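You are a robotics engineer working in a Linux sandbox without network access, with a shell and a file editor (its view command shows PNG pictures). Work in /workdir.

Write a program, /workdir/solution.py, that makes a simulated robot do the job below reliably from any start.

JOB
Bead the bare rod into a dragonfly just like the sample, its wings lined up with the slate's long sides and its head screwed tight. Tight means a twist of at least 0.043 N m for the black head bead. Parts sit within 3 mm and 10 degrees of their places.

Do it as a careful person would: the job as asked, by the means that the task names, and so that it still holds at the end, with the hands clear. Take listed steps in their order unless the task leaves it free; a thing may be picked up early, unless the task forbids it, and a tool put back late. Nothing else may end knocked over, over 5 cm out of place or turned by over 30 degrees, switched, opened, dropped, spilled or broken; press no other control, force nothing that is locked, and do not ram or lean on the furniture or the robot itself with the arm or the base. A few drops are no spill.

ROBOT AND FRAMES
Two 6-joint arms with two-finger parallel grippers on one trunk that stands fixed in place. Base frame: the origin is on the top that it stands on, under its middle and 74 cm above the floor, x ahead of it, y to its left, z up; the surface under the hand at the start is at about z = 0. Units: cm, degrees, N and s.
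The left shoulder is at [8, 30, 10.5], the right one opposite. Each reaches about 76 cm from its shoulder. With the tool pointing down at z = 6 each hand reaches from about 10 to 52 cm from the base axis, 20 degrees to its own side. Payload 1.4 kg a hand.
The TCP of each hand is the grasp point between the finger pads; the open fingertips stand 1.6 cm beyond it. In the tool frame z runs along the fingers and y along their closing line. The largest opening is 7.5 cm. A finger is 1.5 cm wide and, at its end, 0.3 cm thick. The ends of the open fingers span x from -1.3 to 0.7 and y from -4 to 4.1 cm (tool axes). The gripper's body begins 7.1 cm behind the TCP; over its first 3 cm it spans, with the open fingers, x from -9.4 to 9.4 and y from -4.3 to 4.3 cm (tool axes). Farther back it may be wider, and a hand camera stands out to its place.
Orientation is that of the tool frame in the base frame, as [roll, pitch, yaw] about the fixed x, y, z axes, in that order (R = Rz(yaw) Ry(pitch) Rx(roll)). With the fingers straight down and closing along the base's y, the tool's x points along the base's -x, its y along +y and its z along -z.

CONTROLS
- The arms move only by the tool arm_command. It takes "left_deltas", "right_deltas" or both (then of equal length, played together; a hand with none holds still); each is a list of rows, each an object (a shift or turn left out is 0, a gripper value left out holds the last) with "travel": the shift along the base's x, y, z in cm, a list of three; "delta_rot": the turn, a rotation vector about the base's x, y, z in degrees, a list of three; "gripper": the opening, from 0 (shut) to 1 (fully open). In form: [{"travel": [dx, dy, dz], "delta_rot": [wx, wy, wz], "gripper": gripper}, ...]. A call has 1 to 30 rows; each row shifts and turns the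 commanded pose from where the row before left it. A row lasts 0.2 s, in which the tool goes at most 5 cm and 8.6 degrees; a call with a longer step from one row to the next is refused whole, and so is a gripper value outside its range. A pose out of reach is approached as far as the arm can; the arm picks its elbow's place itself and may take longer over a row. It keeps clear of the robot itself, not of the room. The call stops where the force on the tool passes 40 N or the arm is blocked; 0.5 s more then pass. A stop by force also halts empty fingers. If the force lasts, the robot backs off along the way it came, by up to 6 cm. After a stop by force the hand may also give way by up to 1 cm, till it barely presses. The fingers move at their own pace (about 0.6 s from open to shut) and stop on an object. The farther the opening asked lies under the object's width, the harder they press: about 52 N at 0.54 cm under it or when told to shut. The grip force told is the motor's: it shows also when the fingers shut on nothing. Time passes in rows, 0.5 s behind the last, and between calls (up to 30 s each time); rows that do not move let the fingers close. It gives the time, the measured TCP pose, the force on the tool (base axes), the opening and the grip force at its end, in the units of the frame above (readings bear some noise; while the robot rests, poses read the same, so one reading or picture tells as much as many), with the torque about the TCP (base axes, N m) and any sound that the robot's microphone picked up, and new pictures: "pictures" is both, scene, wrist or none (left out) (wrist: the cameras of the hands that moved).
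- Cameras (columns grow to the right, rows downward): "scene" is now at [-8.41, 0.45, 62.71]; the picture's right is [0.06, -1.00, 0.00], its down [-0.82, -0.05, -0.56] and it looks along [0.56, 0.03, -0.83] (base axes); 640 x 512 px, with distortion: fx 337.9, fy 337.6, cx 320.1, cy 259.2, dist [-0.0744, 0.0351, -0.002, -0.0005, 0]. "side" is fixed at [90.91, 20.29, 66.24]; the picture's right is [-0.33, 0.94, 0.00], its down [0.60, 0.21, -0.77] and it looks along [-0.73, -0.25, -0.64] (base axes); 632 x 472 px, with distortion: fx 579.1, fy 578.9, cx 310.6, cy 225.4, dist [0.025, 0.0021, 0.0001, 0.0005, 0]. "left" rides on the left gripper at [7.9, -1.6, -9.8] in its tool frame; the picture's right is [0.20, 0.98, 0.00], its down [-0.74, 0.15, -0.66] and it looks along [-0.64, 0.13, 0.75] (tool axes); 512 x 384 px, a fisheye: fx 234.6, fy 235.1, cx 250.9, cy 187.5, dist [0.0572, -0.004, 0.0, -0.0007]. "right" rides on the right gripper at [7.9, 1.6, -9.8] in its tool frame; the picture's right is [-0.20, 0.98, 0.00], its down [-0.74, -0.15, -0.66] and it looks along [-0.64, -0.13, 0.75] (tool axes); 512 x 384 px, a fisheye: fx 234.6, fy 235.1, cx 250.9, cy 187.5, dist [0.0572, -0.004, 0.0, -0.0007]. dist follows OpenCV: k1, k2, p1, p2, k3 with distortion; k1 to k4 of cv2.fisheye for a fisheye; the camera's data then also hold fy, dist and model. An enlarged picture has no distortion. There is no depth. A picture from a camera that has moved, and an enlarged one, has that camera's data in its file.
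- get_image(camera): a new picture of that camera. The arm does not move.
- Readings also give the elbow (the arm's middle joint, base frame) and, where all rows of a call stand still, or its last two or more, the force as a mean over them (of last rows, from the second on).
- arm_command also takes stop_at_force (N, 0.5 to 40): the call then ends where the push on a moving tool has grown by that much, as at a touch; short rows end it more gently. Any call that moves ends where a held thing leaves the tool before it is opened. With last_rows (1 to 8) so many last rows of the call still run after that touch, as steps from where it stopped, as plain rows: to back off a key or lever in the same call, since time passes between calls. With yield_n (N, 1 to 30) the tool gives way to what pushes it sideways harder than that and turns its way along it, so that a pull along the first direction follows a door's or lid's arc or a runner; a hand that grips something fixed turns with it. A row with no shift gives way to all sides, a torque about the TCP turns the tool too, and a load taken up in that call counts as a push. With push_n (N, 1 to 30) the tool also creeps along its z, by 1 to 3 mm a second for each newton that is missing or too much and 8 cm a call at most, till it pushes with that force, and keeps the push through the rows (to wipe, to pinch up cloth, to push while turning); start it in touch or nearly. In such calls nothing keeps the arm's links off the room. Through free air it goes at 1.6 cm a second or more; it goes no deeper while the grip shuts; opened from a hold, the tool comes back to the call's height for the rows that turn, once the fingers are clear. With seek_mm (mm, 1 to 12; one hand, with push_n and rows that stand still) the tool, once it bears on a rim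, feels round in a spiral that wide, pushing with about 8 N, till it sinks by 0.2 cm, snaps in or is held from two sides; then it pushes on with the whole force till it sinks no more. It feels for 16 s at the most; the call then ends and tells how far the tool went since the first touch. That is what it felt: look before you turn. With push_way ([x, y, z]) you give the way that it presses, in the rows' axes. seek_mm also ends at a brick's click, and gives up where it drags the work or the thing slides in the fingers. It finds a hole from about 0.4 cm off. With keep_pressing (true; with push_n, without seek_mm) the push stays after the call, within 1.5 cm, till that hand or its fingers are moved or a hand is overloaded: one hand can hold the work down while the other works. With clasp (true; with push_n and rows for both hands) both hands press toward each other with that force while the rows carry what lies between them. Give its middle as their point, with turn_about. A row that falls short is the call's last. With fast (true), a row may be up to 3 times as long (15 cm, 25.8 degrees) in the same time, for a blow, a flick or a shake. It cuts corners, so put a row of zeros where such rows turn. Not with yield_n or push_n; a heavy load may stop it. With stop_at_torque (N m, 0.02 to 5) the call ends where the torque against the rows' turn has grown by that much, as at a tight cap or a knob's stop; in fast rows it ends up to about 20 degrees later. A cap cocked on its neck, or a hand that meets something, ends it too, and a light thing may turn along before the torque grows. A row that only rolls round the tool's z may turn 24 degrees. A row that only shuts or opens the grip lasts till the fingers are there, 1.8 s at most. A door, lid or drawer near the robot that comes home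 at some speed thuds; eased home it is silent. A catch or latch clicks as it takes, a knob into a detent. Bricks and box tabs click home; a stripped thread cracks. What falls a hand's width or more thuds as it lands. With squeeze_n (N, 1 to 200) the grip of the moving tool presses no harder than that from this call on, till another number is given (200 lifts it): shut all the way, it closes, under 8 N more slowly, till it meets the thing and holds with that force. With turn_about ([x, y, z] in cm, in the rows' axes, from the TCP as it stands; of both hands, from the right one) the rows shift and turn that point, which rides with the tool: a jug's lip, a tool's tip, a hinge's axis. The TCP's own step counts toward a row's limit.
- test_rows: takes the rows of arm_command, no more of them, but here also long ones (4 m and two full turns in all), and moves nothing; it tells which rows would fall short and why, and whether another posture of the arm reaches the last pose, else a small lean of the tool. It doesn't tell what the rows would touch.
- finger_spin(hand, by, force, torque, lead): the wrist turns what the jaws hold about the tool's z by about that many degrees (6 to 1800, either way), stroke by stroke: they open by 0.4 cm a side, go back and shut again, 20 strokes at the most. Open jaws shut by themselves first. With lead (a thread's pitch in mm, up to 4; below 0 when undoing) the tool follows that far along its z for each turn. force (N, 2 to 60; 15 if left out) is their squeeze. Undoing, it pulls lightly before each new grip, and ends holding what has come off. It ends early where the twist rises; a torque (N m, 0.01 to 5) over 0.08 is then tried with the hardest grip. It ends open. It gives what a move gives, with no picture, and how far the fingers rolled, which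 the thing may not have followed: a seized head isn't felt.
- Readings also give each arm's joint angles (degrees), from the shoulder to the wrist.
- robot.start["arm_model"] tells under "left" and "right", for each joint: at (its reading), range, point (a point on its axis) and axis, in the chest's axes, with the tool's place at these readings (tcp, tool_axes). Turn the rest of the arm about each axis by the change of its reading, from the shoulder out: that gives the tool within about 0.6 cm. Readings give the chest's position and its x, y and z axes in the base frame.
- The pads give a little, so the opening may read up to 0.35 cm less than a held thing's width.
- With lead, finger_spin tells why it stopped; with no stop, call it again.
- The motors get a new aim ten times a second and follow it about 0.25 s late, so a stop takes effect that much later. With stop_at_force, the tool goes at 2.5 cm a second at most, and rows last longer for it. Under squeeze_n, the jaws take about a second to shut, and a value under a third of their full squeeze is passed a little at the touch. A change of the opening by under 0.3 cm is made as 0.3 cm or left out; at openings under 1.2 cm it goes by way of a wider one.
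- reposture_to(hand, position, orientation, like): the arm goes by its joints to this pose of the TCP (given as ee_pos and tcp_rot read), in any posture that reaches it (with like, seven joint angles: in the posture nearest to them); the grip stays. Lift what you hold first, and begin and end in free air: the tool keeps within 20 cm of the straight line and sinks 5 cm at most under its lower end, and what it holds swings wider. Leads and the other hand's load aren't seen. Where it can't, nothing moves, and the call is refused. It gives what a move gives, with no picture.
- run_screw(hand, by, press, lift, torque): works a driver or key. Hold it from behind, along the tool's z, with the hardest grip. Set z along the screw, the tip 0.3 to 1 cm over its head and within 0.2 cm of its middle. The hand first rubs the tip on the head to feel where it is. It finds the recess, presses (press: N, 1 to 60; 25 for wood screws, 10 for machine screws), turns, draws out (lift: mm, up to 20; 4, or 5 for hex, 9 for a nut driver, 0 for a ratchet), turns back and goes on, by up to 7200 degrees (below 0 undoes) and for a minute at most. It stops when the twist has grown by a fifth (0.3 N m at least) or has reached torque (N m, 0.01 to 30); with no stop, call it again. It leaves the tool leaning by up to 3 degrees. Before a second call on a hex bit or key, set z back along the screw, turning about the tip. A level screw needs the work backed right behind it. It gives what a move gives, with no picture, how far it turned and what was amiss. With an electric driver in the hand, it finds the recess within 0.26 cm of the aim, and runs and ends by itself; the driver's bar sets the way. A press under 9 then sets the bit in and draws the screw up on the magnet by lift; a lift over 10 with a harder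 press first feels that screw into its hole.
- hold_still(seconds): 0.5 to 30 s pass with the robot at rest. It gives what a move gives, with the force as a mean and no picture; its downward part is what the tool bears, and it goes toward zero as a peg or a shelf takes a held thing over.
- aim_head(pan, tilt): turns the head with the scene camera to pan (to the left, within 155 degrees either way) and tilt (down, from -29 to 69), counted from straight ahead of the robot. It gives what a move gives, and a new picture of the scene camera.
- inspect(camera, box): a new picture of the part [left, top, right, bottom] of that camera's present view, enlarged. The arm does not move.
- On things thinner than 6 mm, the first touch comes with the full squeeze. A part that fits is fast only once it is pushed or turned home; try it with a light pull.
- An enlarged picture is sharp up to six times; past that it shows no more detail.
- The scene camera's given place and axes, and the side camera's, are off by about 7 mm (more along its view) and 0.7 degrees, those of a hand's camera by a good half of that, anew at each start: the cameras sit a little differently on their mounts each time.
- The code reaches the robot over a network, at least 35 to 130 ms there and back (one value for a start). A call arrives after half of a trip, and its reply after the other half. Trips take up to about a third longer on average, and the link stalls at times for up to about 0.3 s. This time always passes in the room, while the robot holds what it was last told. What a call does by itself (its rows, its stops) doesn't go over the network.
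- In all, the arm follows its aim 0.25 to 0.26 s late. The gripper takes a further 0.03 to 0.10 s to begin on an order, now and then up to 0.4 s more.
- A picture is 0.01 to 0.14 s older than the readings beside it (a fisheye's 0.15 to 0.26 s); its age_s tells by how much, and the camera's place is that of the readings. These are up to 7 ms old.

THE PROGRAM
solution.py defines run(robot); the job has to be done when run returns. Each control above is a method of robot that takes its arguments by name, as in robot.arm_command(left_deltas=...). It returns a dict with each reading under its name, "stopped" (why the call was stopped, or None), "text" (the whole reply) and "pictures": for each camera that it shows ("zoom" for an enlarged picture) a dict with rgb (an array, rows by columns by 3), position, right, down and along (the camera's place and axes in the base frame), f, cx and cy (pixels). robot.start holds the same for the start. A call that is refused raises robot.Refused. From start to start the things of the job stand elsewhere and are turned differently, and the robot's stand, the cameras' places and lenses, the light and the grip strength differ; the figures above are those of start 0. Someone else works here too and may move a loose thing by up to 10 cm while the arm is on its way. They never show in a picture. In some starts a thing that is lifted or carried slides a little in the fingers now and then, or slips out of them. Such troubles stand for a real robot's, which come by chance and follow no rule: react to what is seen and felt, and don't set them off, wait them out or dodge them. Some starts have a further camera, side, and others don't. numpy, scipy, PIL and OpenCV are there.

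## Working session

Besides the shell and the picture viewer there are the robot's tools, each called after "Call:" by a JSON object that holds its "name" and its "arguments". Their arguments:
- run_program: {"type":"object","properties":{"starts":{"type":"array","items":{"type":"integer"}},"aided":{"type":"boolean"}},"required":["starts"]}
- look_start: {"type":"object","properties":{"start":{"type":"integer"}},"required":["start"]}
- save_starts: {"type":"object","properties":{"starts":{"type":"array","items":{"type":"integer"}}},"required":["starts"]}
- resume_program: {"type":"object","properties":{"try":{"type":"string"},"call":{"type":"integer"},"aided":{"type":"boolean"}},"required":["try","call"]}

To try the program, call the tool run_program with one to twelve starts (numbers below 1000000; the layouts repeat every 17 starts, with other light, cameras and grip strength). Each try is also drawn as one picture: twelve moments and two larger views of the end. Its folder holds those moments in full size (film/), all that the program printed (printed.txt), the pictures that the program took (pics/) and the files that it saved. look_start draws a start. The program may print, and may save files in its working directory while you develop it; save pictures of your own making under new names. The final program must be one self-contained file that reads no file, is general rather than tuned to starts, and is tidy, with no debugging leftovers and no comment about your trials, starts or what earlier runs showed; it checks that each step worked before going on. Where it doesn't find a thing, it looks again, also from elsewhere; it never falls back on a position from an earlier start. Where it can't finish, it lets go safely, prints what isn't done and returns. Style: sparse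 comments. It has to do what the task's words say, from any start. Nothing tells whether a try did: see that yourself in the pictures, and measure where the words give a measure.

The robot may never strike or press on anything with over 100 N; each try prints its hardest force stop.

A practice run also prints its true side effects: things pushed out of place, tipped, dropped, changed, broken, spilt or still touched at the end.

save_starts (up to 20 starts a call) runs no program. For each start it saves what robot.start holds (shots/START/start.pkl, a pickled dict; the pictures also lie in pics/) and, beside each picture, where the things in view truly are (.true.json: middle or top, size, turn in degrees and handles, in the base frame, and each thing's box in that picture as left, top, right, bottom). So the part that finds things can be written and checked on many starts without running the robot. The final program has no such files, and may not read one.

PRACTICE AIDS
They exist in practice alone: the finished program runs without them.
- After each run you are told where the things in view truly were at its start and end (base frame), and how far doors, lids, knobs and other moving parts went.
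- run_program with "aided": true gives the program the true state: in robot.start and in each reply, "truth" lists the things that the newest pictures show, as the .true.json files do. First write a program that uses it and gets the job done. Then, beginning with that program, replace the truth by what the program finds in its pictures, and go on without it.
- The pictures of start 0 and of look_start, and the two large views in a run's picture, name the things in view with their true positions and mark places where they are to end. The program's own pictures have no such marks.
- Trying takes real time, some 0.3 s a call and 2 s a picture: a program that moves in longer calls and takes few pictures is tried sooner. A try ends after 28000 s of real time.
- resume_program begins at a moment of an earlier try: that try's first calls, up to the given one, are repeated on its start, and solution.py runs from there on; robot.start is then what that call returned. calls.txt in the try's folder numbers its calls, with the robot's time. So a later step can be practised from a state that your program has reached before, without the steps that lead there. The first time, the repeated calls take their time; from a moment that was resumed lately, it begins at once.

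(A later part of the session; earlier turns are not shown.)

```bash
cd /workdir && cat src/a_geom.py && cat src/d_survey.py && cat exp/trace.py exp/hard.py sim.py
```

```text
"""Threads beads and wings on the bare rod as on the sample, and screws the head on."""
from copy import copy
from dataclasses import dataclass

import cv2
import numpy as np
from scipy.optimize import least_squares
from scipy.sparse.csgraph import dijkstra
from scipy.spatial.distance import cdist
from scipy.spatial.transform import Rotation

# ---------------------------------------------------------------- geometry (cm, degrees)

X, Y, Z = np.eye(3)
norm = np.linalg.norm


def unit(v):
    v = np.asarray(v, float)
    return v / (norm(v, axis=-1, keepdims=True) + 1e-12)


def turn(vector):
    return Rotation.from_rotvec(vector, degrees=True).as_matrix()


def turn_of(matrix):
    return Rotation.from_matrix(matrix).as_rotvec(degrees=True)


def turn_between(a, b):
    return turn(unit(np.cross(a, b)) * angle(a, b))


def angle(a, b):
    return np.degrees(np.arccos(np.clip(np.sum(unit(a) * unit(b), -1), -1, 1)))


def bearing(v):
    return np.degrees(np.arctan2(v[1], v[0]))


def heading(degrees):
    return np.array([np.cos(np.radians(degrees)), np.sin(np.radians(degrees)), 0])


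def wrap(degrees, period=360):
    return (degrees + period / 2) % period - period / 2


def attitude(azimuth, tilt, roll=0):
    """Tool axes for fingers that lean forward by tilt, toward azimuth."""
    return turn(Z * azimuth) @ turn(-Y * tilt) @ np.diag([-1., 1, -1]) @ turn(Z * roll)


@dataclass
class Pose:
    p: np.ndarray
    R: np.ndarray

    def __matmul__(self, other):
        return Pose(self.out(other.p), self.R @ other.R)

    def out(self, points):
        return np.asarray(points) @ self.R.T + self.p

    def into(self, points):
        return (np.asarray(points) - self.p) @ self.R

    def inverse(self):
        return Pose(-self.p @ self.R, self.R.T)

    def shifted(self, by):
        return Pose(self.p + by, self.R)

    def turned(self, R, about):
        return Pose(about + R @ (self.p - about), R @ self.R)


def damped_step(Jt, error):
    step = np.degrees(np.linalg.solve(Jt @ Jt.transpose(0, 2, 1) + 0.2 * np.eye(6), Jt @ error[..., None]))[..., 0]
    return step * 20 / np.maximum(20, np.abs(step).max(1, keepdims=True))


class Chain:
    """Kinematics of one arm, for many postures at once."""
    USED = [0, 1, 3, 4, 5, 6]

    def __init__(self, model, chest):
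        self.at = np.array(model['at'])[self.USED]
        self.low, self.high = np.array(model['range'], float)[self.USED].T + [[3], [-3]]
        self.low[2] = 22
        self.points = chest.out(np.array(model['point'])[self.USED])
        self.axes = unit(np.array(model['axis'])[self.USED]) @ chest.R.T
        self.skews = np.array([np.cross(np.eye(3), a) for a in self.axes])
        self.tool = chest @ Pose(np.array(model['tcp']), turn(turn_of(np.array(model['tool_axes']).T)))
        self.base = self.points[0]

    def adjusted(self, errors):
        """The chain with offsets on its six joints and on its place."""
        chain, shift = copy(self), errors[6:]
        chain.at, chain.points, chain.tool = self.at - errors[:6], self.points + shift, self.tool.shifted(shift)
        return chain

    def forward(self, q):
        """Tool places, tool axes, joint places and joint axes."""
        a = np.radians(np.atleast_2d(q) - self.at)[:, :, None, None]
        steps = np.eye(3) + np.sin(a) * self.skews + (1 - np.cos(a)) * (self.skews @ self.skews)
        R, t = np.tile(np.eye(3), (len(a), 1, 1)), np.zeros((len(a), 3))
        joints, axes = [], []
        for i in range(6):
            joints.append(R @ self.points[i] + t)
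            axes.append(R @ self.axes[i])
            R = R @ steps[:, i]
            t = joints[-1] - R @ self.points[i]
        return R @ self.tool.p + t, R @ self.tool.R, np.stack(joints, 1), np.stack(axes, 1)

    def pose(self, q):
        p, R, _, _ = self.forward(q)
        return Pose(p[0], R[0])

    def solve(self, poses, seed=None, tolerance=0.05):
        """Joint angles for each pose, and whether they reach it. At a joint's end the place counts for more than the turn."""
        goal_p, goal_R = np.array([g.p for g in poses]), np.array([g.R for g in poses])
        q = np.zeros((len(poses), 6)) + ([0, 35, 75, 40, 90, 0] if seed is None else seed)
        if seed is None:
            wrists = goal_p + goal_R @ self.tool.into(self.points[5]) - self.base
            q[:, 0] = self.at[0] + self.axes[0, 2] * bearing(wrists.T)
        left, busy = np.zeros(len(q)), np.arange(len(q))
        for _ in range(30):
            p, R, joints, axes = self.forward(q[busy])
            error = np.hstack([goal_p[busy] - p, 20 * np.radians(turn_of(goal_R[busy] @ R.transpose(0, 2, 1)))])
            left[busy] = norm(error, axis=1)
            Jt = np.concatenate([np.cross(axes, p[:, None] - joints), 20 * axes], 2)
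            stuck = np.where(damped_step(Jt, error) < 0, q[busy] <= self.low, q[busy] >= self.high)
            weights = np.where(stuck.any(1, keepdims=True), [1, 1, 1, 0.2, 0.2, 0.2], 1)
            step = damped_step(Jt * ~stuck[..., None] * weights[:, None], error * weights)
            q[busy] = np.clip(q[busy] + step, self.low, self.high)
            busy = busy[np.abs(step).max(1) > 0.005]
            if not len(busy):
                break
        return q, left < tolerance

# ---------------------------------------------------------------- the table as the head camera sees it


def mosaic(robot, lens, half_width, f=1550):
    """One sharp picture of the table, pieced together from enlarged ones."""
    local = lens.pose.into([[x, y, 0] for x in (1, 84) for y in (-half_width, half_width)] + [[64, 0, 21]])
    flat = local[:, :2] / local[:, 2:] * f
    low, size = flat.min(0), np.ptp(flat, axis=0).astype(int)
    canvas = np.zeros((size[1], size[0], 3), np.float32)
    columns, rows = np.ceil(size / (0.92 * lens.size)).astype(int)
    for cell in np.ndindex(columns, rows):
        middle = low + (np.array(cell) + 0.5) * size / [columns, rows]
        tile = enlarge(robot, 'scene', lens, lens.pose.out([*middle, f]), lens.size * lens.f / f)
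        scale = f / tile.f
        cv2.warpAffine(tile.rgb * 255, np.c_[np.diag(scale), -low - scale * tile.centre], tuple(size), canvas,
                       borderMode=cv2.BORDER_TRANSPARENT)
    return View({'rgb': canvas, 'f': f, 'cx': -low[0], 'cy': -low[1]}, lens.pose)


@dataclass(eq=False)
class Part:
    shape: Shape
    pose: Pose  # z runs through the hole, x along the wings
    score: float = 1.0
    surveyed: bool = True  # its place is from the head camera


def rectangles(view, z, size):
    """Level poses of the patches of that size, at height z, that are cooler in colour than what lies around."""
    step, corner = 0.2, np.array([-4, -46, z])
    grid = corner + np.dstack(np.meshgrid(*[np.arange(0, 92, step)] * 2, 0))
    plan = sample(cv2.blur(view.likeness(FELT), (5, 5)), view.pixels(grid))
    plan = cv2.morphologyEx(plan, cv2.MORPH_CLOSE, np.ones((5, 5)))
    plan = cv2.morphologyEx(plan, cv2.MORPH_OPEN, cv2.getStructuringElement(cv2.MORPH_ELLIPSE, (11, 11)))
    fits, found = [], []
    for threshold in np.arange(*np.percentile(plan, [5, 100]), 0.02):
        for contour in cv2.findContours(np.uint8(plan > threshold), cv2.RETR_EXTERNAL, cv2.CHAIN_APPROX_SIMPLE)[0]:
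            middle, sides, yaw = cv2.minAreaRect(contour)
            misfit = norm(np.sort(sides)[::-1] * step / size[:2] - 1)
            misfit += 0.5 * (1 - cv2.contourArea(contour) / (np.prod(sides) + 1))
            fits.append((misfit, Pose(corner + np.r_[middle, 0] * step, turn(Z * (yaw + 90 * (sides[1] > sides[0]))))))
    for misfit, pose in sorted(fits, key=lambda fit: fit[0]):
        if misfit < 0.5 and all(norm(pose.p - other.p) > 0.9 * size[1] for other in found):
            found.append(pose)
    return found


def level(pose, z):
    return Pose(np.array([*pose.p[:2], z]), turn(Z * wrap(bearing(pose.R[:, 0]), 180)))


def find_board(view):
    """The board's pose. Since the board lies level, this also sets the camera's height and slant right."""
    for guess in rectangles(view, BOARD_SIZE[2], np.ptp(FELT.points, axis=0)):
        roughs = [refine(view, FELT, guess.shifted(guess.R @ [x, y, 0]), guess, 2, 2, slack=0.6)[0]
                  for x in (-1.2, 0, 1.2) for y in (-1.2, 0, 1.2)]
        board, score = max((refine(view, FELT, rough, guess, 2, 2, slack=0.2) for rough in roughs), key=lambda fit: fit[1])
        if score > 0.15:
            slant = turn_between(board.R[:, 2], Z)
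            board = board.turned(slant, view.pose.p)
            view.pose = view.pose.turned(slant, view.pose.p).shifted(Z * (BOARD_SIZE[2] - board.p[2]))
            return level(board, BOARD_SIZE[2])
    return None


def fit_slate(view, pose):
    for slack in (0.6, 0.6, 0.25):
        pose, score = refine(view, SLATE, pose, pose, 0.05, (1, 1, 5), slack=slack)
        pose = level(Pose(view.on_level(view.pixels(pose.p), SLATE_TOP), pose.R), SLATE_TOP)
    return pose, score


def find_slates(view, board):
    """Poses of the tops of the bare stand and of the sample's, which bears a label."""
    found = []
    for guess in rectangles(view, SLATE_TOP - SLATE_SIZE[2] / 2, SLATE_SIZE + 0.8):
        pose, score = fit_slate(view, level(guess, SLATE_TOP))
        face = np.dstack(np.meshgrid(np.linspace(-4, 4, 17), [-3, -2.5, -2, 2, 2.5, 3], 0))
        values = sample(view.hsv[..., 2], view.pixels(pose.out(face)))
        if score > 0.25 and floor_under(board, pose.p):
            found.append((np.percentile(values, 85) / (np.percentile(values, 25) + 0.01), pose))
    return [pose for _, pose in sorted(found[:2], key=lambda f: f[0])]


def past_edges(board, point):
    """How far the point lies beyond the board's ends and beyond its sides."""
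    return np.abs(board.into(point))[..., :2] - BOARD_SIZE[:2] / 2


def floor_under(board, point):
    return BOARD_SIZE[2] * (past_edges(board, point).max(-1) < 0.4)


def beside_board(board, part):
    """Where a bead on the table seems to reach into the board, shifts it clear."""
    past = past_edges(board, part.pose.p)
    if 0.4 <= past.max() < part.shape.radius + 0.1:
        outward = board.R[:, past.argmax()] * np.sign(board.into(part.pose.p)[past.argmax()])
        part.pose = part.pose.shifted(outward * (part.shape.radius + 0.1 - past.max()))
    return part


def stacked(slate, shapes):
    """The parts as they sit on a slate's rod."""
    tops = np.cumsum([s.height for s in shapes])
    return [Part(s, slate.shifted(Z * (top - s.height / 2))) for s, top in zip(shapes, tops)]


def blobs(view, shape, free):
    """Pixels that may be the middle of such a bead."""
    scale = view.f[0] / view.pose.p[2] * 0.8
    fit = view.likeness(shape)
    if shape.colour in ('dark', 'pale'):
        value = np.log(view.hsv[..., 2] + 0.1)
        filled = cv2.morphologyEx(value, cv2.MORPH_CLOSE, np.ones((int(0.8 * scale),) * 2))
        near, far = (cv2.blur(filled, (int(k * shape.radius * scale),) * 2) for k in (1.3, 4))
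        hole = cv2.blur(filled - value, (int(0.4 * scale),) * 2)
        peaks = (far - near if shape is HEAD else (near - far) * hole) * cv2.blur(fit, (int(scale),) * 2) * free
        least = 0.05 if shape is HEAD else 0.02
    else:
        mask = (fit > (0.62 if 15 < shape.colour[0] < 60 else 0.3)) * free
        peaks, least = cv2.GaussianBlur(mask.astype(np.float32), (0, 0), 0.5 * scale), 0.1
    rows, columns = np.nonzero((peaks > least) & (peaks == cv2.dilate(peaks, np.ones((int(2.2 * scale),) * 2))))
    return np.c_[columns, rows][np.argsort(-peaks[rows, columns])]


def find_parts(view, board, fixed, shapes):
    """Loose parts in the view; the silhouettes of the fixed ones are left out."""
    free = np.zeros(view.rgb.shape[:2], np.uint8)
    ground = view.on_level(np.dstack(np.meshgrid(*[np.arange(0, n, 4) for n in view.size])), 0)
    free |= cv2.resize(np.all(np.abs(ground[..., :2] - [43, 0]) < [40, 45], axis=2).astype(np.uint8), tuple(view.size))
    for part in fixed:
        for solid in (part.shape, *part.shape.blades):
            points = part.pose.out(solid.points)
            if view.pose.into(points)[:, 2].min() > 3:
                hull = cv2.convexHull(view.pixels(points).astype(np.int32))
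                cv2.fillConvexPoly(free, hull, 0)
                cv2.polylines(free, [hull], True, 0, int(0.5 * view.scale_at(part.pose.p)) + 1)
    found = []
    for shape in shapes:
        for pixel in blobs(view, shape, free)[:25 if shape is HEAD else 8]:
            rest = 1.9 if shape.blades else shape.height / 2
            middle = view.on_level(pixel, floor_under(board, view.on_level(pixel, rest + 0.8)) + rest)
            near = view.around(middle, 8 if shape.blades else 3)
            if shape.blades:
                pose, score = locate(near, shape, Pose(middle, np.eye(3)), 0.5, 0.3, 2)
                pose, blades = wing_direction(near, shape, pose)
                score = 0.5 * score + 0.3 * hole_contrast(near, shape, pose) + blades
            elif shape is HEAD and near.around(middle, 1.2).likeness(SHAPES['gold']).max() < 0.35:
                continue
            else:
                pose, score = identify(near, shape, Pose(middle, np.eye(3)), 0.6, 0.2, 2)
            found.append(beside_board(board, Part(shape, at_rest(pose), score)))
    return distinct(found)


def distinct(parts):
    kept = []
    for part in sorted(parts, key=lambda p: -p.score):
        single = part.shape is HEAD or part.shape.blades
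        if part.score > 0.3 and all(norm(part.pose.p - k.pose.p) > 1.2 and not (single and k.shape is part.shape) for k in kept):
            kept.append(part)
    return kept


def find_pegs(view, board, parts):
    """The empty pins and posts that stand on the felt."""
    step, half = 0.1, FELT.points.max(0) - 1
    grid = board.out(np.dstack(np.meshgrid(np.arange(-half[0], half[0], step), np.arange(-half[1], half[1], step), 0.3)))
    plan = sample(view.likeness(FELT), view.pixels(grid))
    _, _, boxes, middles = cv2.connectedComponentsWithStats(np.uint8(plan < np.median(plan) - 0.2))
    pegs = []
    for box, middle in zip(boxes[1:], middles[1:].astype(int)):
        shape, spot = PIN if box[2:4].min() * step < 0.8 else POST, grid[middle[1], middle[0]]
        spot = view.on_level(view.pixels(spot), BOARD_SIZE[2] + shape.height / 2)
        if box[4] > 3 and box[2:4].max() * step < 3.5 and all(norm((p.pose.p - spot)[:2]) > 0.9 for p in parts):
            pegs.append(Part(shape, Pose(spot, np.eye(3))))
    return pegs


def read_stack(view, slate):
    """The parts on a slate's rod from the foot up to the head, and how well the least clear of them fits."""
    length = ROD_LENGTH - THREAD_LENGTH
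    head, _ = locate(view, HEAD, slate.shifted(Z * (length + HEAD.height / 2)), 1.5, 0.1, 1)
    axis = (head.p - slate.p) / (length + HEAD.height / 2)
    ring = np.array([heading(bearing(view.pose.p - slate.p) + a) for a in np.linspace(-55, 55, 11)])
    notches, readings = round(length / 0.2), []
    for shift in np.arange(-0.3, 0.35, 0.15):
        best = {0: []}
        for notch in range(notches):
            for shape in [s for s in SHAPES.values() if s is not HEAD and notch in best]:
                heights = shift + 0.2 * notch + shape.height * np.linspace(0.15, 0.7, 5)
                colour = sample(view.likeness(shape), view.pixels(slate.p + shape.radius * ring + heights[:, None, None] * axis))
                stack = best[notch] + [(shape, np.minimum(colour / (0.95 if shape.colour == 'pale' else 0.4), 1).mean())]
                top = notch + round(shape.height / 0.2)
                best[top] = max(stack, best.get(top, stack), key=stack_fit)
        readings.append(best[notches])
    stack = max(readings, key=stack_fit)
    return [shape for shape, _ in stack] + [HEAD], min(fit for _, fit in stack)


def stack_fit(stack):
    return sum(shape.height * fit - 0.05 for shape, fit in stack)
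import sys,os,pickle,time,functools
sys.path.insert(0,'/workdir')
import dbg
from PIL import Image
os.makedirs('dbg',exist_ok=True)
_n=[0];_T=[0,0];_log=open('log.txt','w',buffering=1);_truth={};_B=[None]
def log(*a): print(f'{_T[0]:.0f}#{_T[1]}',*a,file=_log)
def _fmt(x):
    if isinstance(x,Arm):return x.name[0].upper()
    if isinstance(x,Shape):return x.name
    if isinstance(x,Pose):return f'{x.p}z{x.R[:,2]}x{bearing(x.R[:,0]):.0f}'
    if isinstance(x,Part):return f'{x.shape.name}{_fmt(x.pose)}s{x.score:.2f}'
    if isinstance(x,Grasp):return f'G({x.cost:.1f} {x.arm.name[0]} {x.part.shape.name} az{bearing(x.pose.R[:,1])-90:.0f} t{np.degrees(np.arctan2(-x.pose.R[2,0],-x.pose.R[2,2])):.0f} sl{90-angle(x.pose.R[:,1],Z):.0f} w{x.opening:.1f})'
    if isinstance(x,(Bench,View)):return ''
    if isinstance(x,dict):return _fmt(list(x.items()))
    if isinstance(x,float):return f'{x:.2f}'
    if isinstance(x,(tuple,list)):return ' '.join(map(_fmt,x))
    return str(x)
def _trace(name,after=None):
    f=globals().get(name)
    if not f:return
    def g(*a,**k):
        try:r=f(*a,**k)
        except Setback as e: log(name,_fmt(a),'!!',e);raise
        log(name,_fmt(a),'->',_fmt(r),after(*a) if after else '');return r
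    globals()[name]=g
def _pic(name):
    f=globals()[name]
    def g(view,shape,guess,*a):
        pose,score=f(view,shape,guess,*a)
        if getattr(view,'call',None):
            _n[0]+=1;hidden=a[3] if len(a)>3 else None;gp=getattr(guess,'p',guess)
            im=dbg.draw(view,[view.pixels(outline(view,shape,pose,hidden)[0]),view.pixels(gp)],f'#{view.call} {sys._getframe(1).f_code.co_name} {shape.name} {score:.2f} d{norm(pose.p-view.pose.p):.1f}\n{pose.p-gp} {pose.R[:,2]}',flip=view.pose.R[2,1]>0,size=400)
            Image.fromarray(im).save(f'dbg/{view.call:04d}_{_n[0]:03d}_{shape.name}.jpg',quality=88)
            pickle.dump((name,view.call,(view.pose.p,view.pose.R),shape.name+'*'*(bool(shape.blades) and shape.whole is shape),shape.height,(gp,getattr(guess,'R',None)),a[:3],getattr(hidden,'args',None),(pose.p,pose.R),score,sys._getframe(1).f_code.co_name),open('fits.pkl','ab'))
        return pose,score
    globals()[name]=g
_pic('locate');_pic('identify')
_enl=enlarge
def enlarge(*a):
    v=_enl(*a);v.call=_T[1]
    if sys._getframe(1).f_code.co_name!='mosaic':pickle.dump((cv2.imencode('.jpg',(v.rgb[...,::-1]*255+.5).astype(np.uint8),[1,95,cv2.IMWRITE_JPEG_SAMPLING_FACTOR,cv2.IMWRITE_JPEG_SAMPLING_FACTOR_444])[1],v.f,v.centre,v.pose.p,v.pose.R,_truth.get('t')),open(f'dbg/raw{v.call}.pkl','wb'))
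    return v
_cov=Arm.cover
def _cover(self,m,c):
    h=_cov(self,m,c);h.args=(self.tool.p,self.tool.R,self.width,m,c);return h
Arm.cover=_cover
def _true(*names): return 'TRUE '+' | '.join(f"{t['name'].split()[0]} {t['centre']} y{t['yaw']} t{t['tilt']}" for t in _truth.get('t',[]) if any(n in t['name'] for n in names)) if _truth else ''
for _f in 'choose_grasp set_down touch_down slide_on'.split():_trace(_f)
_trace('examine',lambda a,p:_true(p.shape.name))
_trace('close_in',lambda a,s,t,w:f'corner {a.tool.out(CORNER)} miss {a.tool.out(CORNER)-w.out(CORNER)-t.p} err {a.errors.round(1)}')
_trace('look_at_load',lambda a:f'{_fmt(a.load)} w{a.width}')
_trace('find_tip',lambda b,a:a.rod_offset)
_trace('measure_gap',lambda b,a:f'ax{(a.tool@a.load.pose).R[:2,2]} '+_true(a.load.shape.name,'stand'))
_trace('shows_threaded',lambda b,a:_true(b.order[b.done].name,'stand','wing'))
def _save(bench):
    class P(pickle.Pickler):
        def persistent_id(s,o):
            if isinstance(o,_Robot):return 'robot'
            if isinstance(o,np.ndarray) and o.size>1e5:return 'None'
            if isinstance(o,type) and globals().get(o.__name__) is o and o.__name__ in('Bench','Arm','Pose','Part','Chain','View','Shape'):return o.__name__
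            if isinstance(o,Shape) and SHAPES.get(o.name) is o:return 'SHAPES["%s"]'%o.name
            if o is PIN or o is POST:return o.name.upper()
    P(open(f'ck_{_T[1]}.pkl','wb')).dump(bench);log('SAVED',bench.done)
def _load(f,robot):
    class U(pickle.Unpickler):
        def persistent_load(s,i):return eval(i,globals(),{'robot':robot})
    _B[0]=U(open(f,'rb')).load();_T[1]=int(f.split('_')[-1][:-4]);return _B[0]
_trace('add_part',lambda b,w:_save(b))
def _meth(cls,name,after):
    f=getattr(cls,name)
    def g(self,*a,**k):
        r=f(self,*a,**k);log(name,_fmt(a),'->',_fmt(r),after(self));return r
    setattr(cls,name,g)
_meth(Screwing,'stroke',lambda s:f'{s.middles[-1]} tw{s.twist:.2f} f{s.bench.other(s.arm).force} '+_true('head','stand','wing'))
_trace('get_acquainted',lambda b:str([(''.join(s.name[:2] for s in o),round(f,2)) for o,f in b.readings])+str([a.errors for a in b.arms]))
_sk=Arm.sink
def _sink(s,d,b=0):
    z=s.tool.out(CORNER)[2];_sk(s,d,b);log('sink',s.name[0],f'{d:.2f} b{b:.2f} got {z-s.tool.out(CORNER)[2]:.2f} r{s.distance_of(s.tool.p):.0f}',sys._getframe(1).f_code.co_name)
Arm.sink=_sink
_trace('comb');_trace('hold_slate',lambda b,a,p:f'{b.stand.into(a.tool.out(CORNER))} {a.force}');_trace('wing_errors',lambda b:_fmt(b.stand)+_true('wing','stand'))
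_trace('screw_tight',lambda b:_save(b))
_pl=Arm.play;_P=[0]
def _play(self,P,*a,**k):
    _P[0]=np.array(P);a0=self.aim.copy()
    try:return _pl(self,P,*a,**k)
    finally:print(f'{_T[0]:.0f}#{_T[1]}',self.name[0],'/'.join(sys._getframe(i).f_code.co_name for i in(3,2,1)),'q',self.q,'q-aim',(self.q-self.aim).round(1),'c',self.tool.out(CORNER),'w',self.width,'f',self.force.round(),'dm',(self.told.p-self.nominal.pose(self.q).p).round(2),file=_mv)
_mv=open('moves.txt','w',buffering=1);np.set_printoptions(linewidth=200)
Arm.play=_play
_mo=mosaic
def mosaic(*a):
    v=_mo(*a);pickle.dump((cv2.imencode('.jpg',(v.rgb[...,::-1]*255+.5).astype(np.uint8),[1,95,cv2.IMWRITE_JPEG_SAMPLING_FACTOR,cv2.IMWRITE_JPEG_SAMPLING_FACTOR_444])[1],v.f,v.centre,v.pose.p,v.pose.R,_truth.get('t')),open(f'dbg/raw{_T[1]}.pkl','wb'));return v
_sv=Bench.survey
def _survey(self):
    _B[0]=self;_sv(self);log('survey',_fmt(self.board),_fmt(self.stand),[s.name[:2] for s in self.order],' '.join(f'{p.shape.name}{p.pose.p.round(1)}t{angle(p.pose.R[:,2],Z):.0f}s{p.score:.1f}' for p in self.parts))
Bench.survey=_survey
class _Robot:
    def __init__(s,r):s.r=r;s.start=r.start;s.Refused=r.Refused
    def __getattr__(s,n):
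        def f(**k):
            r=getattr(s.r,n)(**k);_T[1]+=1;_T[0]=r.get('time_s',_T[0])
            if r.get('truth') and r.get('pictures'):_truth['t']=r['truth']
            for l in r['text'].split('\n'):
                if 'leant' in l or 'slid' in l or 'slip' in l or 'touch' in l:log('TEXT',l[:150])
            if 'heard:' in r['text']:log('HEARD',r['text'].partition('heard:')[2].partition('\n')[0][:80])
            if 'out of reach' in r['text']:log('REACH',[l for l in r['text'].split('\n') if 'reach' in l],[r.get(h+'_joint angles') for h in('left','right')],_P[0].round().tolist())
            if r.get('stopped'):log('STOP',r['stopped'][:120],[(r.get(h+'_joint angles'),r.get(h+'_elbow'),r.get(h+'_wrist_force')) for h in('left','right')],_P[0].round().tolist()[:14])
            return r
        return f
_run=run
def run(robot):
    _run(_Robot(robot));log('end');print('time',_T,'done',_B[0].done)
_stands=Bench.stands
def _st(self,count=None):
    things = stacked(self.sample, getattr(self,'full',None) or self.order or self.readings[0][0])
    things += self.stack()[:self.done if count is None else count]
    for slate in (self.stand, self.sample):
        things += [Part(SLATE, slate), Part(rod_shape(ROD_LENGTH), slate.shifted(Z * ROD_LENGTH))]
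    return things
Bench.stands=_st
_stack=Bench.stack
def _stk(self,arm=None):
    r=_stack(self,arm)
    for p in r:
        if p.shape is HEAD:p.pose=self.stand.shifted(Z*15.6+(arm.rod_offset if arm else 0))
    return r
Bench.stack=_stk
def work(bench,whim):
    free_hands(bench)
    bench.survey()
    if not bench.order:
        get_acquainted(bench)
        bench.full=bench.order
        c=[(getattr(choose_grasp(bench,p),'cost',-1),p.shape) for p in bench.parts if p.shape in bench.order]
        c=sorted(c,key=lambda x:-x[0])
        hard=[s for k,s in c if k>5][:2] or [c[0][1]]
        hard.sort(key=lambda s:s is HEAD)
        bench.order=([SHAPES['purple'],SHAPES['teal']] if any(s.blades for s in hard) else [])+hard
    elif bench.tried == bench.done and is_threaded(bench, bench.arms[0]):
        bench.done += 1
    while bench.done < len(bench.order) and _T[0]<400:
        add_part(bench, whim)
        whim = 0
"""kinematic smoke test: python sim.py layouts..."""
import lib,sys,time,traceback
from fake import *
class V:
    def __init__(s,pose):s.pose=pose
class Robot:
    class Refused(Exception):pass
    def __init__(s,n):
        s.start=Rb.start;s.board,s.stand,s.sample,s.loose=world(n);s.A={k:Arm(Rb,k) for k in('left','right')};s.t=0;s.on=[];s.hits={};s.picks=0
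        for a in s.A.values():a.cmd=a.told;a.held=None;a.g=7.5
    def arm_command(s,**k):
        name='left' if 'left_deltas' in k else 'right';a=s.A[name];rows=k[name+'_deltas'];assert 0<len(rows)<=30;s.t+=.2*len(rows)+.6;P=[]
        for r in rows:
            assert norm(r['travel'])<=5 and norm(r['delta_rot'])<=8.6,r
            a.cmd=Pose(a.cmd.p+r['travel'],turn(r['delta_rot'])@a.cmd.R);P.append(a.cmd);a.g=r.get('gripper',a.g/7.5)*7.5
        q,ok=a.chain.solve(P,a.aim);a.aim=q[-1];Q=[]
        for x in q:a.q=np.clip(a.q,x-STICTION*.95,x+STICTION*.95);Q.append(a.q)
        t=a.chain.pose(a.q)
        if a.held:a.held.pose=t@a.rel
        fixed=FIXTURES+stacked(s.sample,ORDER)+[Part(SLATE,s.sample),TABLE,Part(BOARD,s.board)]+[p for p in s.loose if norm(p.pose.p-t.out(GRIP_POINT))>1 and p is not a.held]
        c=clearance(a,np.array(Q),a.width,fixed).min()
        if c<-.15:s.hits[round(s.t)]=(round(float(c),1),min(fixed,key=lambda p:clearance(a,np.array(Q),a.width,[p]).min()).shape.name)
        if a.g<.1 and not a.held:
            c=[p for p in s.loose+s.on if norm(p.pose.p-t.out(GRIP_POINT))<1]
            a.width=2*c[-1].shape.radius if c else 0
            if c and c[-1] in s.loose:a.held=c[-1];a.rel=t.inverse()@c[-1].pose;a.rel.p[1]=0;s.picks+=1
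        elif a.g>.1:
            a.width=a.g;p,a.held=a.held,None
            if p and p.pose.p[2]>10:
                s.loose.remove(p);s.on.append(p);p.pose=Pose(stacked(s.stand,[x.shape for x in s.on])[-1].pose.p,turn(Z*(bearing(p.pose.R[:,0])+12)))
            elif p:
                ax=p.pose.R[:,2];e=min((Z,-Z,unit(ax*[1,1,0])),key=lambda e:angle(e,ax));p.pose=p.pose.turned(turn_between(ax,e),p.pose.p)
                p.pose=p.pose.shifted(Z*(floor_under(s.board,p.pose.p)-lowest_point(p)))
            if a.g<.6:
                for p in s.on:p.pose.R=s.stand.R
        return {name+'_ee_pos':t.p,name+'_tcp_rot':Rotation.from_matrix(t.R).as_euler('xyz',degrees=True),name+'_joint angles':np.insert(a.q,2,0),name+'_width':a.width,name+'_wrist_force':0*Z,name+'_wrist_torque':0*Z,'stopped':None,'text':'' if ok.all() or norm(a.chain.forward(q)[0]-[p.p for p in P],axis=1).max()<2 else 'out of reach'}
def locate(view,shape,guess,*a):
    if shape.name=='rod':return Pose(W.stand.p+Z*ROD_LENGTH,np.eye(3)),.4
    if shape is SLATE:return guess,.1
    p=min((p for p in W.loose+W.on if p.shape.name==shape.name),key=lambda p:norm(p.pose.p-guess.p),default=None)
    return (Pose(p.pose.p,p.pose.R*([1,-1,-1] if p.pose.R[:,2]@guess.R[:,2]<0 and p.shape is not HEAD else 1)),.9) if p and norm(p.pose.p-guess.p)<3 else (guess,0)
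def survey(b):
    b.park_both();b.board,b.stand,b.sample=W.board,W.stand,W.sample;b.readings=[(ORDER,1)];b.parts=[Part(p.shape,p.pose) for p in W.loose]
lib.locate=lib.identify=locate;lib.read_stack=lambda *a:(ORDER,1);lib.wing_direction=lambda v,s,h,*a:locate(v,s,h)
Arm.calibrate=Arm.learn=lambda *a,**k:True;Arm.look=lambda a,*k:V(a.tool@a.mount);Bench.survey=survey;Bench.look_at_stand=lambda b:b.park_both()
lib.touch_down=lambda a,d:a.sink(.6)
_mg=lib.measure_gap
def mg(b,a):
    o=b.other(a);t=b.tip(a);W.__dict__.setdefault('ang',{})[b.done]=f"{a.name[0]}{angle((t-(a.tool@a.mount).p)*[1,1,0],(t-(o.tool@o.mount).p)*[1,1,0]):.0f}";return _mg(b,a)
lib.measure_gap=mg
if __name__=='__main__':
  for n in map(int,sys.argv[1:]):
    W=Robot(n);t0=time.time()
    try:lib.run(W)
    except Exception:traceback.print_exc(limit=-3)
    print('layout',n,'on',len(W.on),'picks',W.picks,f'sim {W.t:.0f} cpu {time.time()-t0:.0f}',list(W.hits.items())[:6],*W.ang.values(),flush=True)
```

```bash
cd /workdir && grep -n "BELT_DOTS" src/*.py | head; cat an9.py; for s in 35 41 44; do python an9.py 28_$s; done; cat fake.py t10.py
```

```text
src/b_vision.py:57:BELT_DOTS, BELT_RADIUS, BELT_HEIGHT = 22, 1.11, 0.05
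src/b_vision.py:276:    pitch, pose, sight = 360 / BELT_DOTS, start, unit(start.p - view.pose.p)
src/i_finish.py:133:        return turned, wrap(self.phase - phase, 360 / BELT_DOTS)
import re,sys
for s in sys.argv[1:]:
    r,n=s.split('_');out=[];print('==',s)
    for l in open(f'runs/{int(r):03d}_start{n}/log.txt'):
        w=l.split()
        if w[1]=='stroke':
            m=re.search(r'slate \[([^\]]*)\] y(\S+) t(\d+)',l);h=re.search(r'black \[([^\]]*)\] y(\S+)',l)
            if m and h:
                rel=(float(h[2])-float(m[2])+180)%360-180
                out.append(f"{w[0].split('#')[0]} q{w[2]} sl{float(w[6]):.0f} rel{rel:.0f} z{h[1].split()[-1]} st{float(m[2]):.0f},{','.join(m[1].split(', ')[:2])}")
        elif w[1] in('hold_slate',):print(l[:170].strip())
        elif w[1]=='screw_tight':
            print(len(out),' | '.join(out[:2]+['...']+out[-18:]));print(l[:100].strip());break
        elif w[1]=='HEARD' and 'thud' not in l:print(l.strip())
== 28_35
1066#632 hold_slate  R [38.56  1.76  4.24]z[ 0.63  0.39 -0.67]x156 -> None [ 1.83 -0.87 -0.04] [-0.6  0.9  5.8]
37 1103 q3 sl-5 rel-3 z18.8 st0,39.1,5.0 | 1117 q3 sl-6 rel-92 z18.8 st0,39.1,5.0 | ... | 1375 q3 sl-7 rel92 z18.5 st0,39.1,5.0 | 1389 q3 sl7 rel1 z18.5 st0,39.1,5.0 | 1403 q3 sl-7 rel-88 z18.5 st0,39.1,5.0 | 1417 q3 sl8 rel-179 z18.5 st0,39.1,5.0 | 1431 q3 sl1 rel100 z18.4 st0,39.1,5.0 | 1446 q3 sl1 rel86 z18.4 st0,39.1,5.1 | 1468 q3 sl-1 rel86 z18.4 st-1,39.1,5.1 | 1479 q4 sl0 rel86 z18.4 st-1,39.1,5.1 | 1489 q4 sl1 rel86 z18.4 st-1,39.1,5.1 | 1503 q6 sl-1 rel86 z18.4 st-1,39.1,5.1 | 1517 q6 sl1 rel86 z18.4 st-1,39.1,5.1 | 1536 q8 sl-0 rel86 z18.4 st-1,39.1,5.1 | 1546 q8 sl0 rel86 z18.4 st-1,39.1,5.1 | 1556 q12 sl-0 rel86 z18.4 st-1,39.1,5.1 | 1575 q16 sl1 rel85 z18.4 st-1,39.1,5.1 | 1584 q24 sl-1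 rel85 z18.4 st-34,39.7,5.7 | 1602 q36 sl-2 rel85 z18.4 st-70,40.4,6.2 | 1620 q50 sl-6 rel86 z18.4 st-108,41.3,6.7
1625#843 screw_tight  -> None None
== 28_41
926#522 hold_slate  R [35.78  2.64  4.11]z[ 0.68  0.48 -0.56]x154 -> None [ 1.57 -0.96 -0.05] [-0.5  1.8  6. ]
38 960 q3 sl-0 rel56 z18.8 st8,36.1,6.5 | 974 q3 sl-7 rel-32 z18.8 st8,36.1,6.5 | ... | 1273 q3 sl-8 rel69 z18.5 st8,36.1,6.5 | 1287 q3 sl1 rel-13 z18.5 st8,36.1,6.5 | 1302 q3 sl-7 rel-100 z18.4 st8,36.1,6.5 | 1316 q3 sl-4 rel-170 z18.4 st8,36.1,6.5 | 1339 q3 sl-0 rel-170 z18.4 st8,36.1,6.5 | 1353 q3 sl-0 rel-170 z18.4 st8,36.1,6.5 | 1376 q3 sl0 rel-170 z18.4 st8,36.1,6.5 | 1395 q4 sl0 rel-170 z18.4 st8,36.1,6.5 | 1410 q4 sl0 rel-170 z18.4 st8,36.1,6.5 | 1420 q6 sl-1 rel-170 z18.4 st8,36.1,6.5 | 1431 q6 sl1 rel-170 z18.4 st8,36.1,6.5 | 1450 q8 sl-1 rel-170 z18.4 st8,36.1,6.5 | 1460 q8 sl0 rel-170 z18.4 st8,36.1,6.5 | 1470 q12 sl-0 rel-170 z18.4 st8,36.1,6.5 | 1485 q16 sl-0 rel-170 z18.4 st8,36.1,6.5 | 1499 q24 sl-6 rel-170 z18.4 st2,36.2,6.8 | 1518 q36 sl-2 rel-171 z18.4 st-33,36.7,7.4 | 1532 q50 sl-4 rel-170 z18.4 st-70,37.6,7.8
1537#744 screw_tight  -> None None
== 28_44
1089#624 hold_slate  R [35.89  2.5   4.24]z[ 0.61  0.42 -0.67]x159 -> None [ 1.68 -0.69 -0.08] [-0.4  0.4  4.9]
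40 1121 q3 sl-5 rel137 z18.8 st0,37.5,5.6 | 1135 q3 sl-6 rel49 z18.8 st0,37.5,5.6 | ... | 1461 q3 sl7 rel-41 z18.4 st0,37.5,5.6 | 1475 q3 sl-7 rel-80 z18.4 st0,37.5,5.6 | 1494 q3 sl7 rel-89 z18.4 st0,37.5,5.6 | 1513 q3 sl-2 rel-91 z18.4 st0,37.5,5.6 | 1531 q3 sl-1 rel-91 z18.4 st0,37.5,5.6 | 1545 q3 sl1 rel-92 z18.4 st0,37.5,5.6 | 1564 q3 sl0 rel-92 z18.4 st0,37.5,5.6 | 1578 q4 sl-0 rel-92 z18.4 st0,37.5,5.6 | 1593 q4 sl-0 rel-92 z18.4 st0,37.5,5.6 | 1611 q6 sl-0 rel-91 z18.4 st-1,37.5,5.6 | 1622 q6 sl0 rel-91 z18.4 st-1,37.5,5.6 | 1636 q8 sl-0 rel-91 z18.4 st-1,37.5,5.6 | 1651 q8 sl-0 rel-91 z18.4 st-1,37.5,5.6 | 1660 q12 sl-0 rel-91 z18.4 st-1,37.5,5.6 | 1679 q16 sl1 rel-91 z18.4 st-1,37.5,5.6 | 1689 q24 sl-5 rel-91 z18.4 st-6,37.5,5.8 | 1703 q36 sl-3 rel-91 z18.4 st-42,37.8,6.5 | 1720 q50 sl-5 rel-92 z18.4 st-78,38.2,7.3
1725#858 screw_tight  -> None None
from lib import *
import dbg,pickle,lay
ORDER=[SHAPES[n] for n in 'purple blue green blue green orange gold pink teal white gold head'.split()]
def nm(t): return next(n for n in list(SHAPES)+['board','stand','sample'] if n in t['name'])
class Rb: start=pickle.load(open('/workdir/shots/0/start.pkl','rb'))
def world(s):
    T=lay.truth(s);G={nm(t):t for t in T}
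    P=lambda n,z:Pose(np.r_[G[n]['centre'][:2],z],turn(Z*G[n]['yaw']))
    b,st,sa=P('board',1),P('stand',2.8),P('sample',2.8)
    loose=[Part(SHAPES[nm(t)],Pose(np.array(t['centre'])+Z*{'pink':.55,'white':-.55}.get(nm(t),0),turn(Z*t['yaw'])@turn(X*(t['tilt'] if nm(t)=='head' else t['tilt']%180)))) for t in T if nm(t) in SHAPES]
    return b,st,sa,loose
from fake import *
import time,sys
B=Bench(Rb)
for s in map(int,sys.argv[1:]):
    B.board,B.stand,B.sample,B.parts=world(s);B.order=ORDER;t0=time.time();line=f'{s}:'
    for p in B.parts:
        if p.shape not in ORDER:continue
        x=choose_grasp(B,p,0,ORDER.index(p.shape))
        line+=f' {p.shape.name[:2]}'+(f'{x.cost:.0f}{x.arm.name[0]}' if x else 'NONE')
        if x and x.cost>5: line+=f'({p.pose.p[:2]} az{bearing(x.pose.R[:,1])-90-x.arm.bearing_of(p.pose.p):.0f} t{np.degrees(np.arctan2(-x.pose.R[2,0],-x.pose.R[2,2])):.0f} sl{90-angle(x.pose.R[:,1],Z):.0f} w{x.opening:.1f})'
    print(line,f'{time.time()-t0:.0f}s')
```

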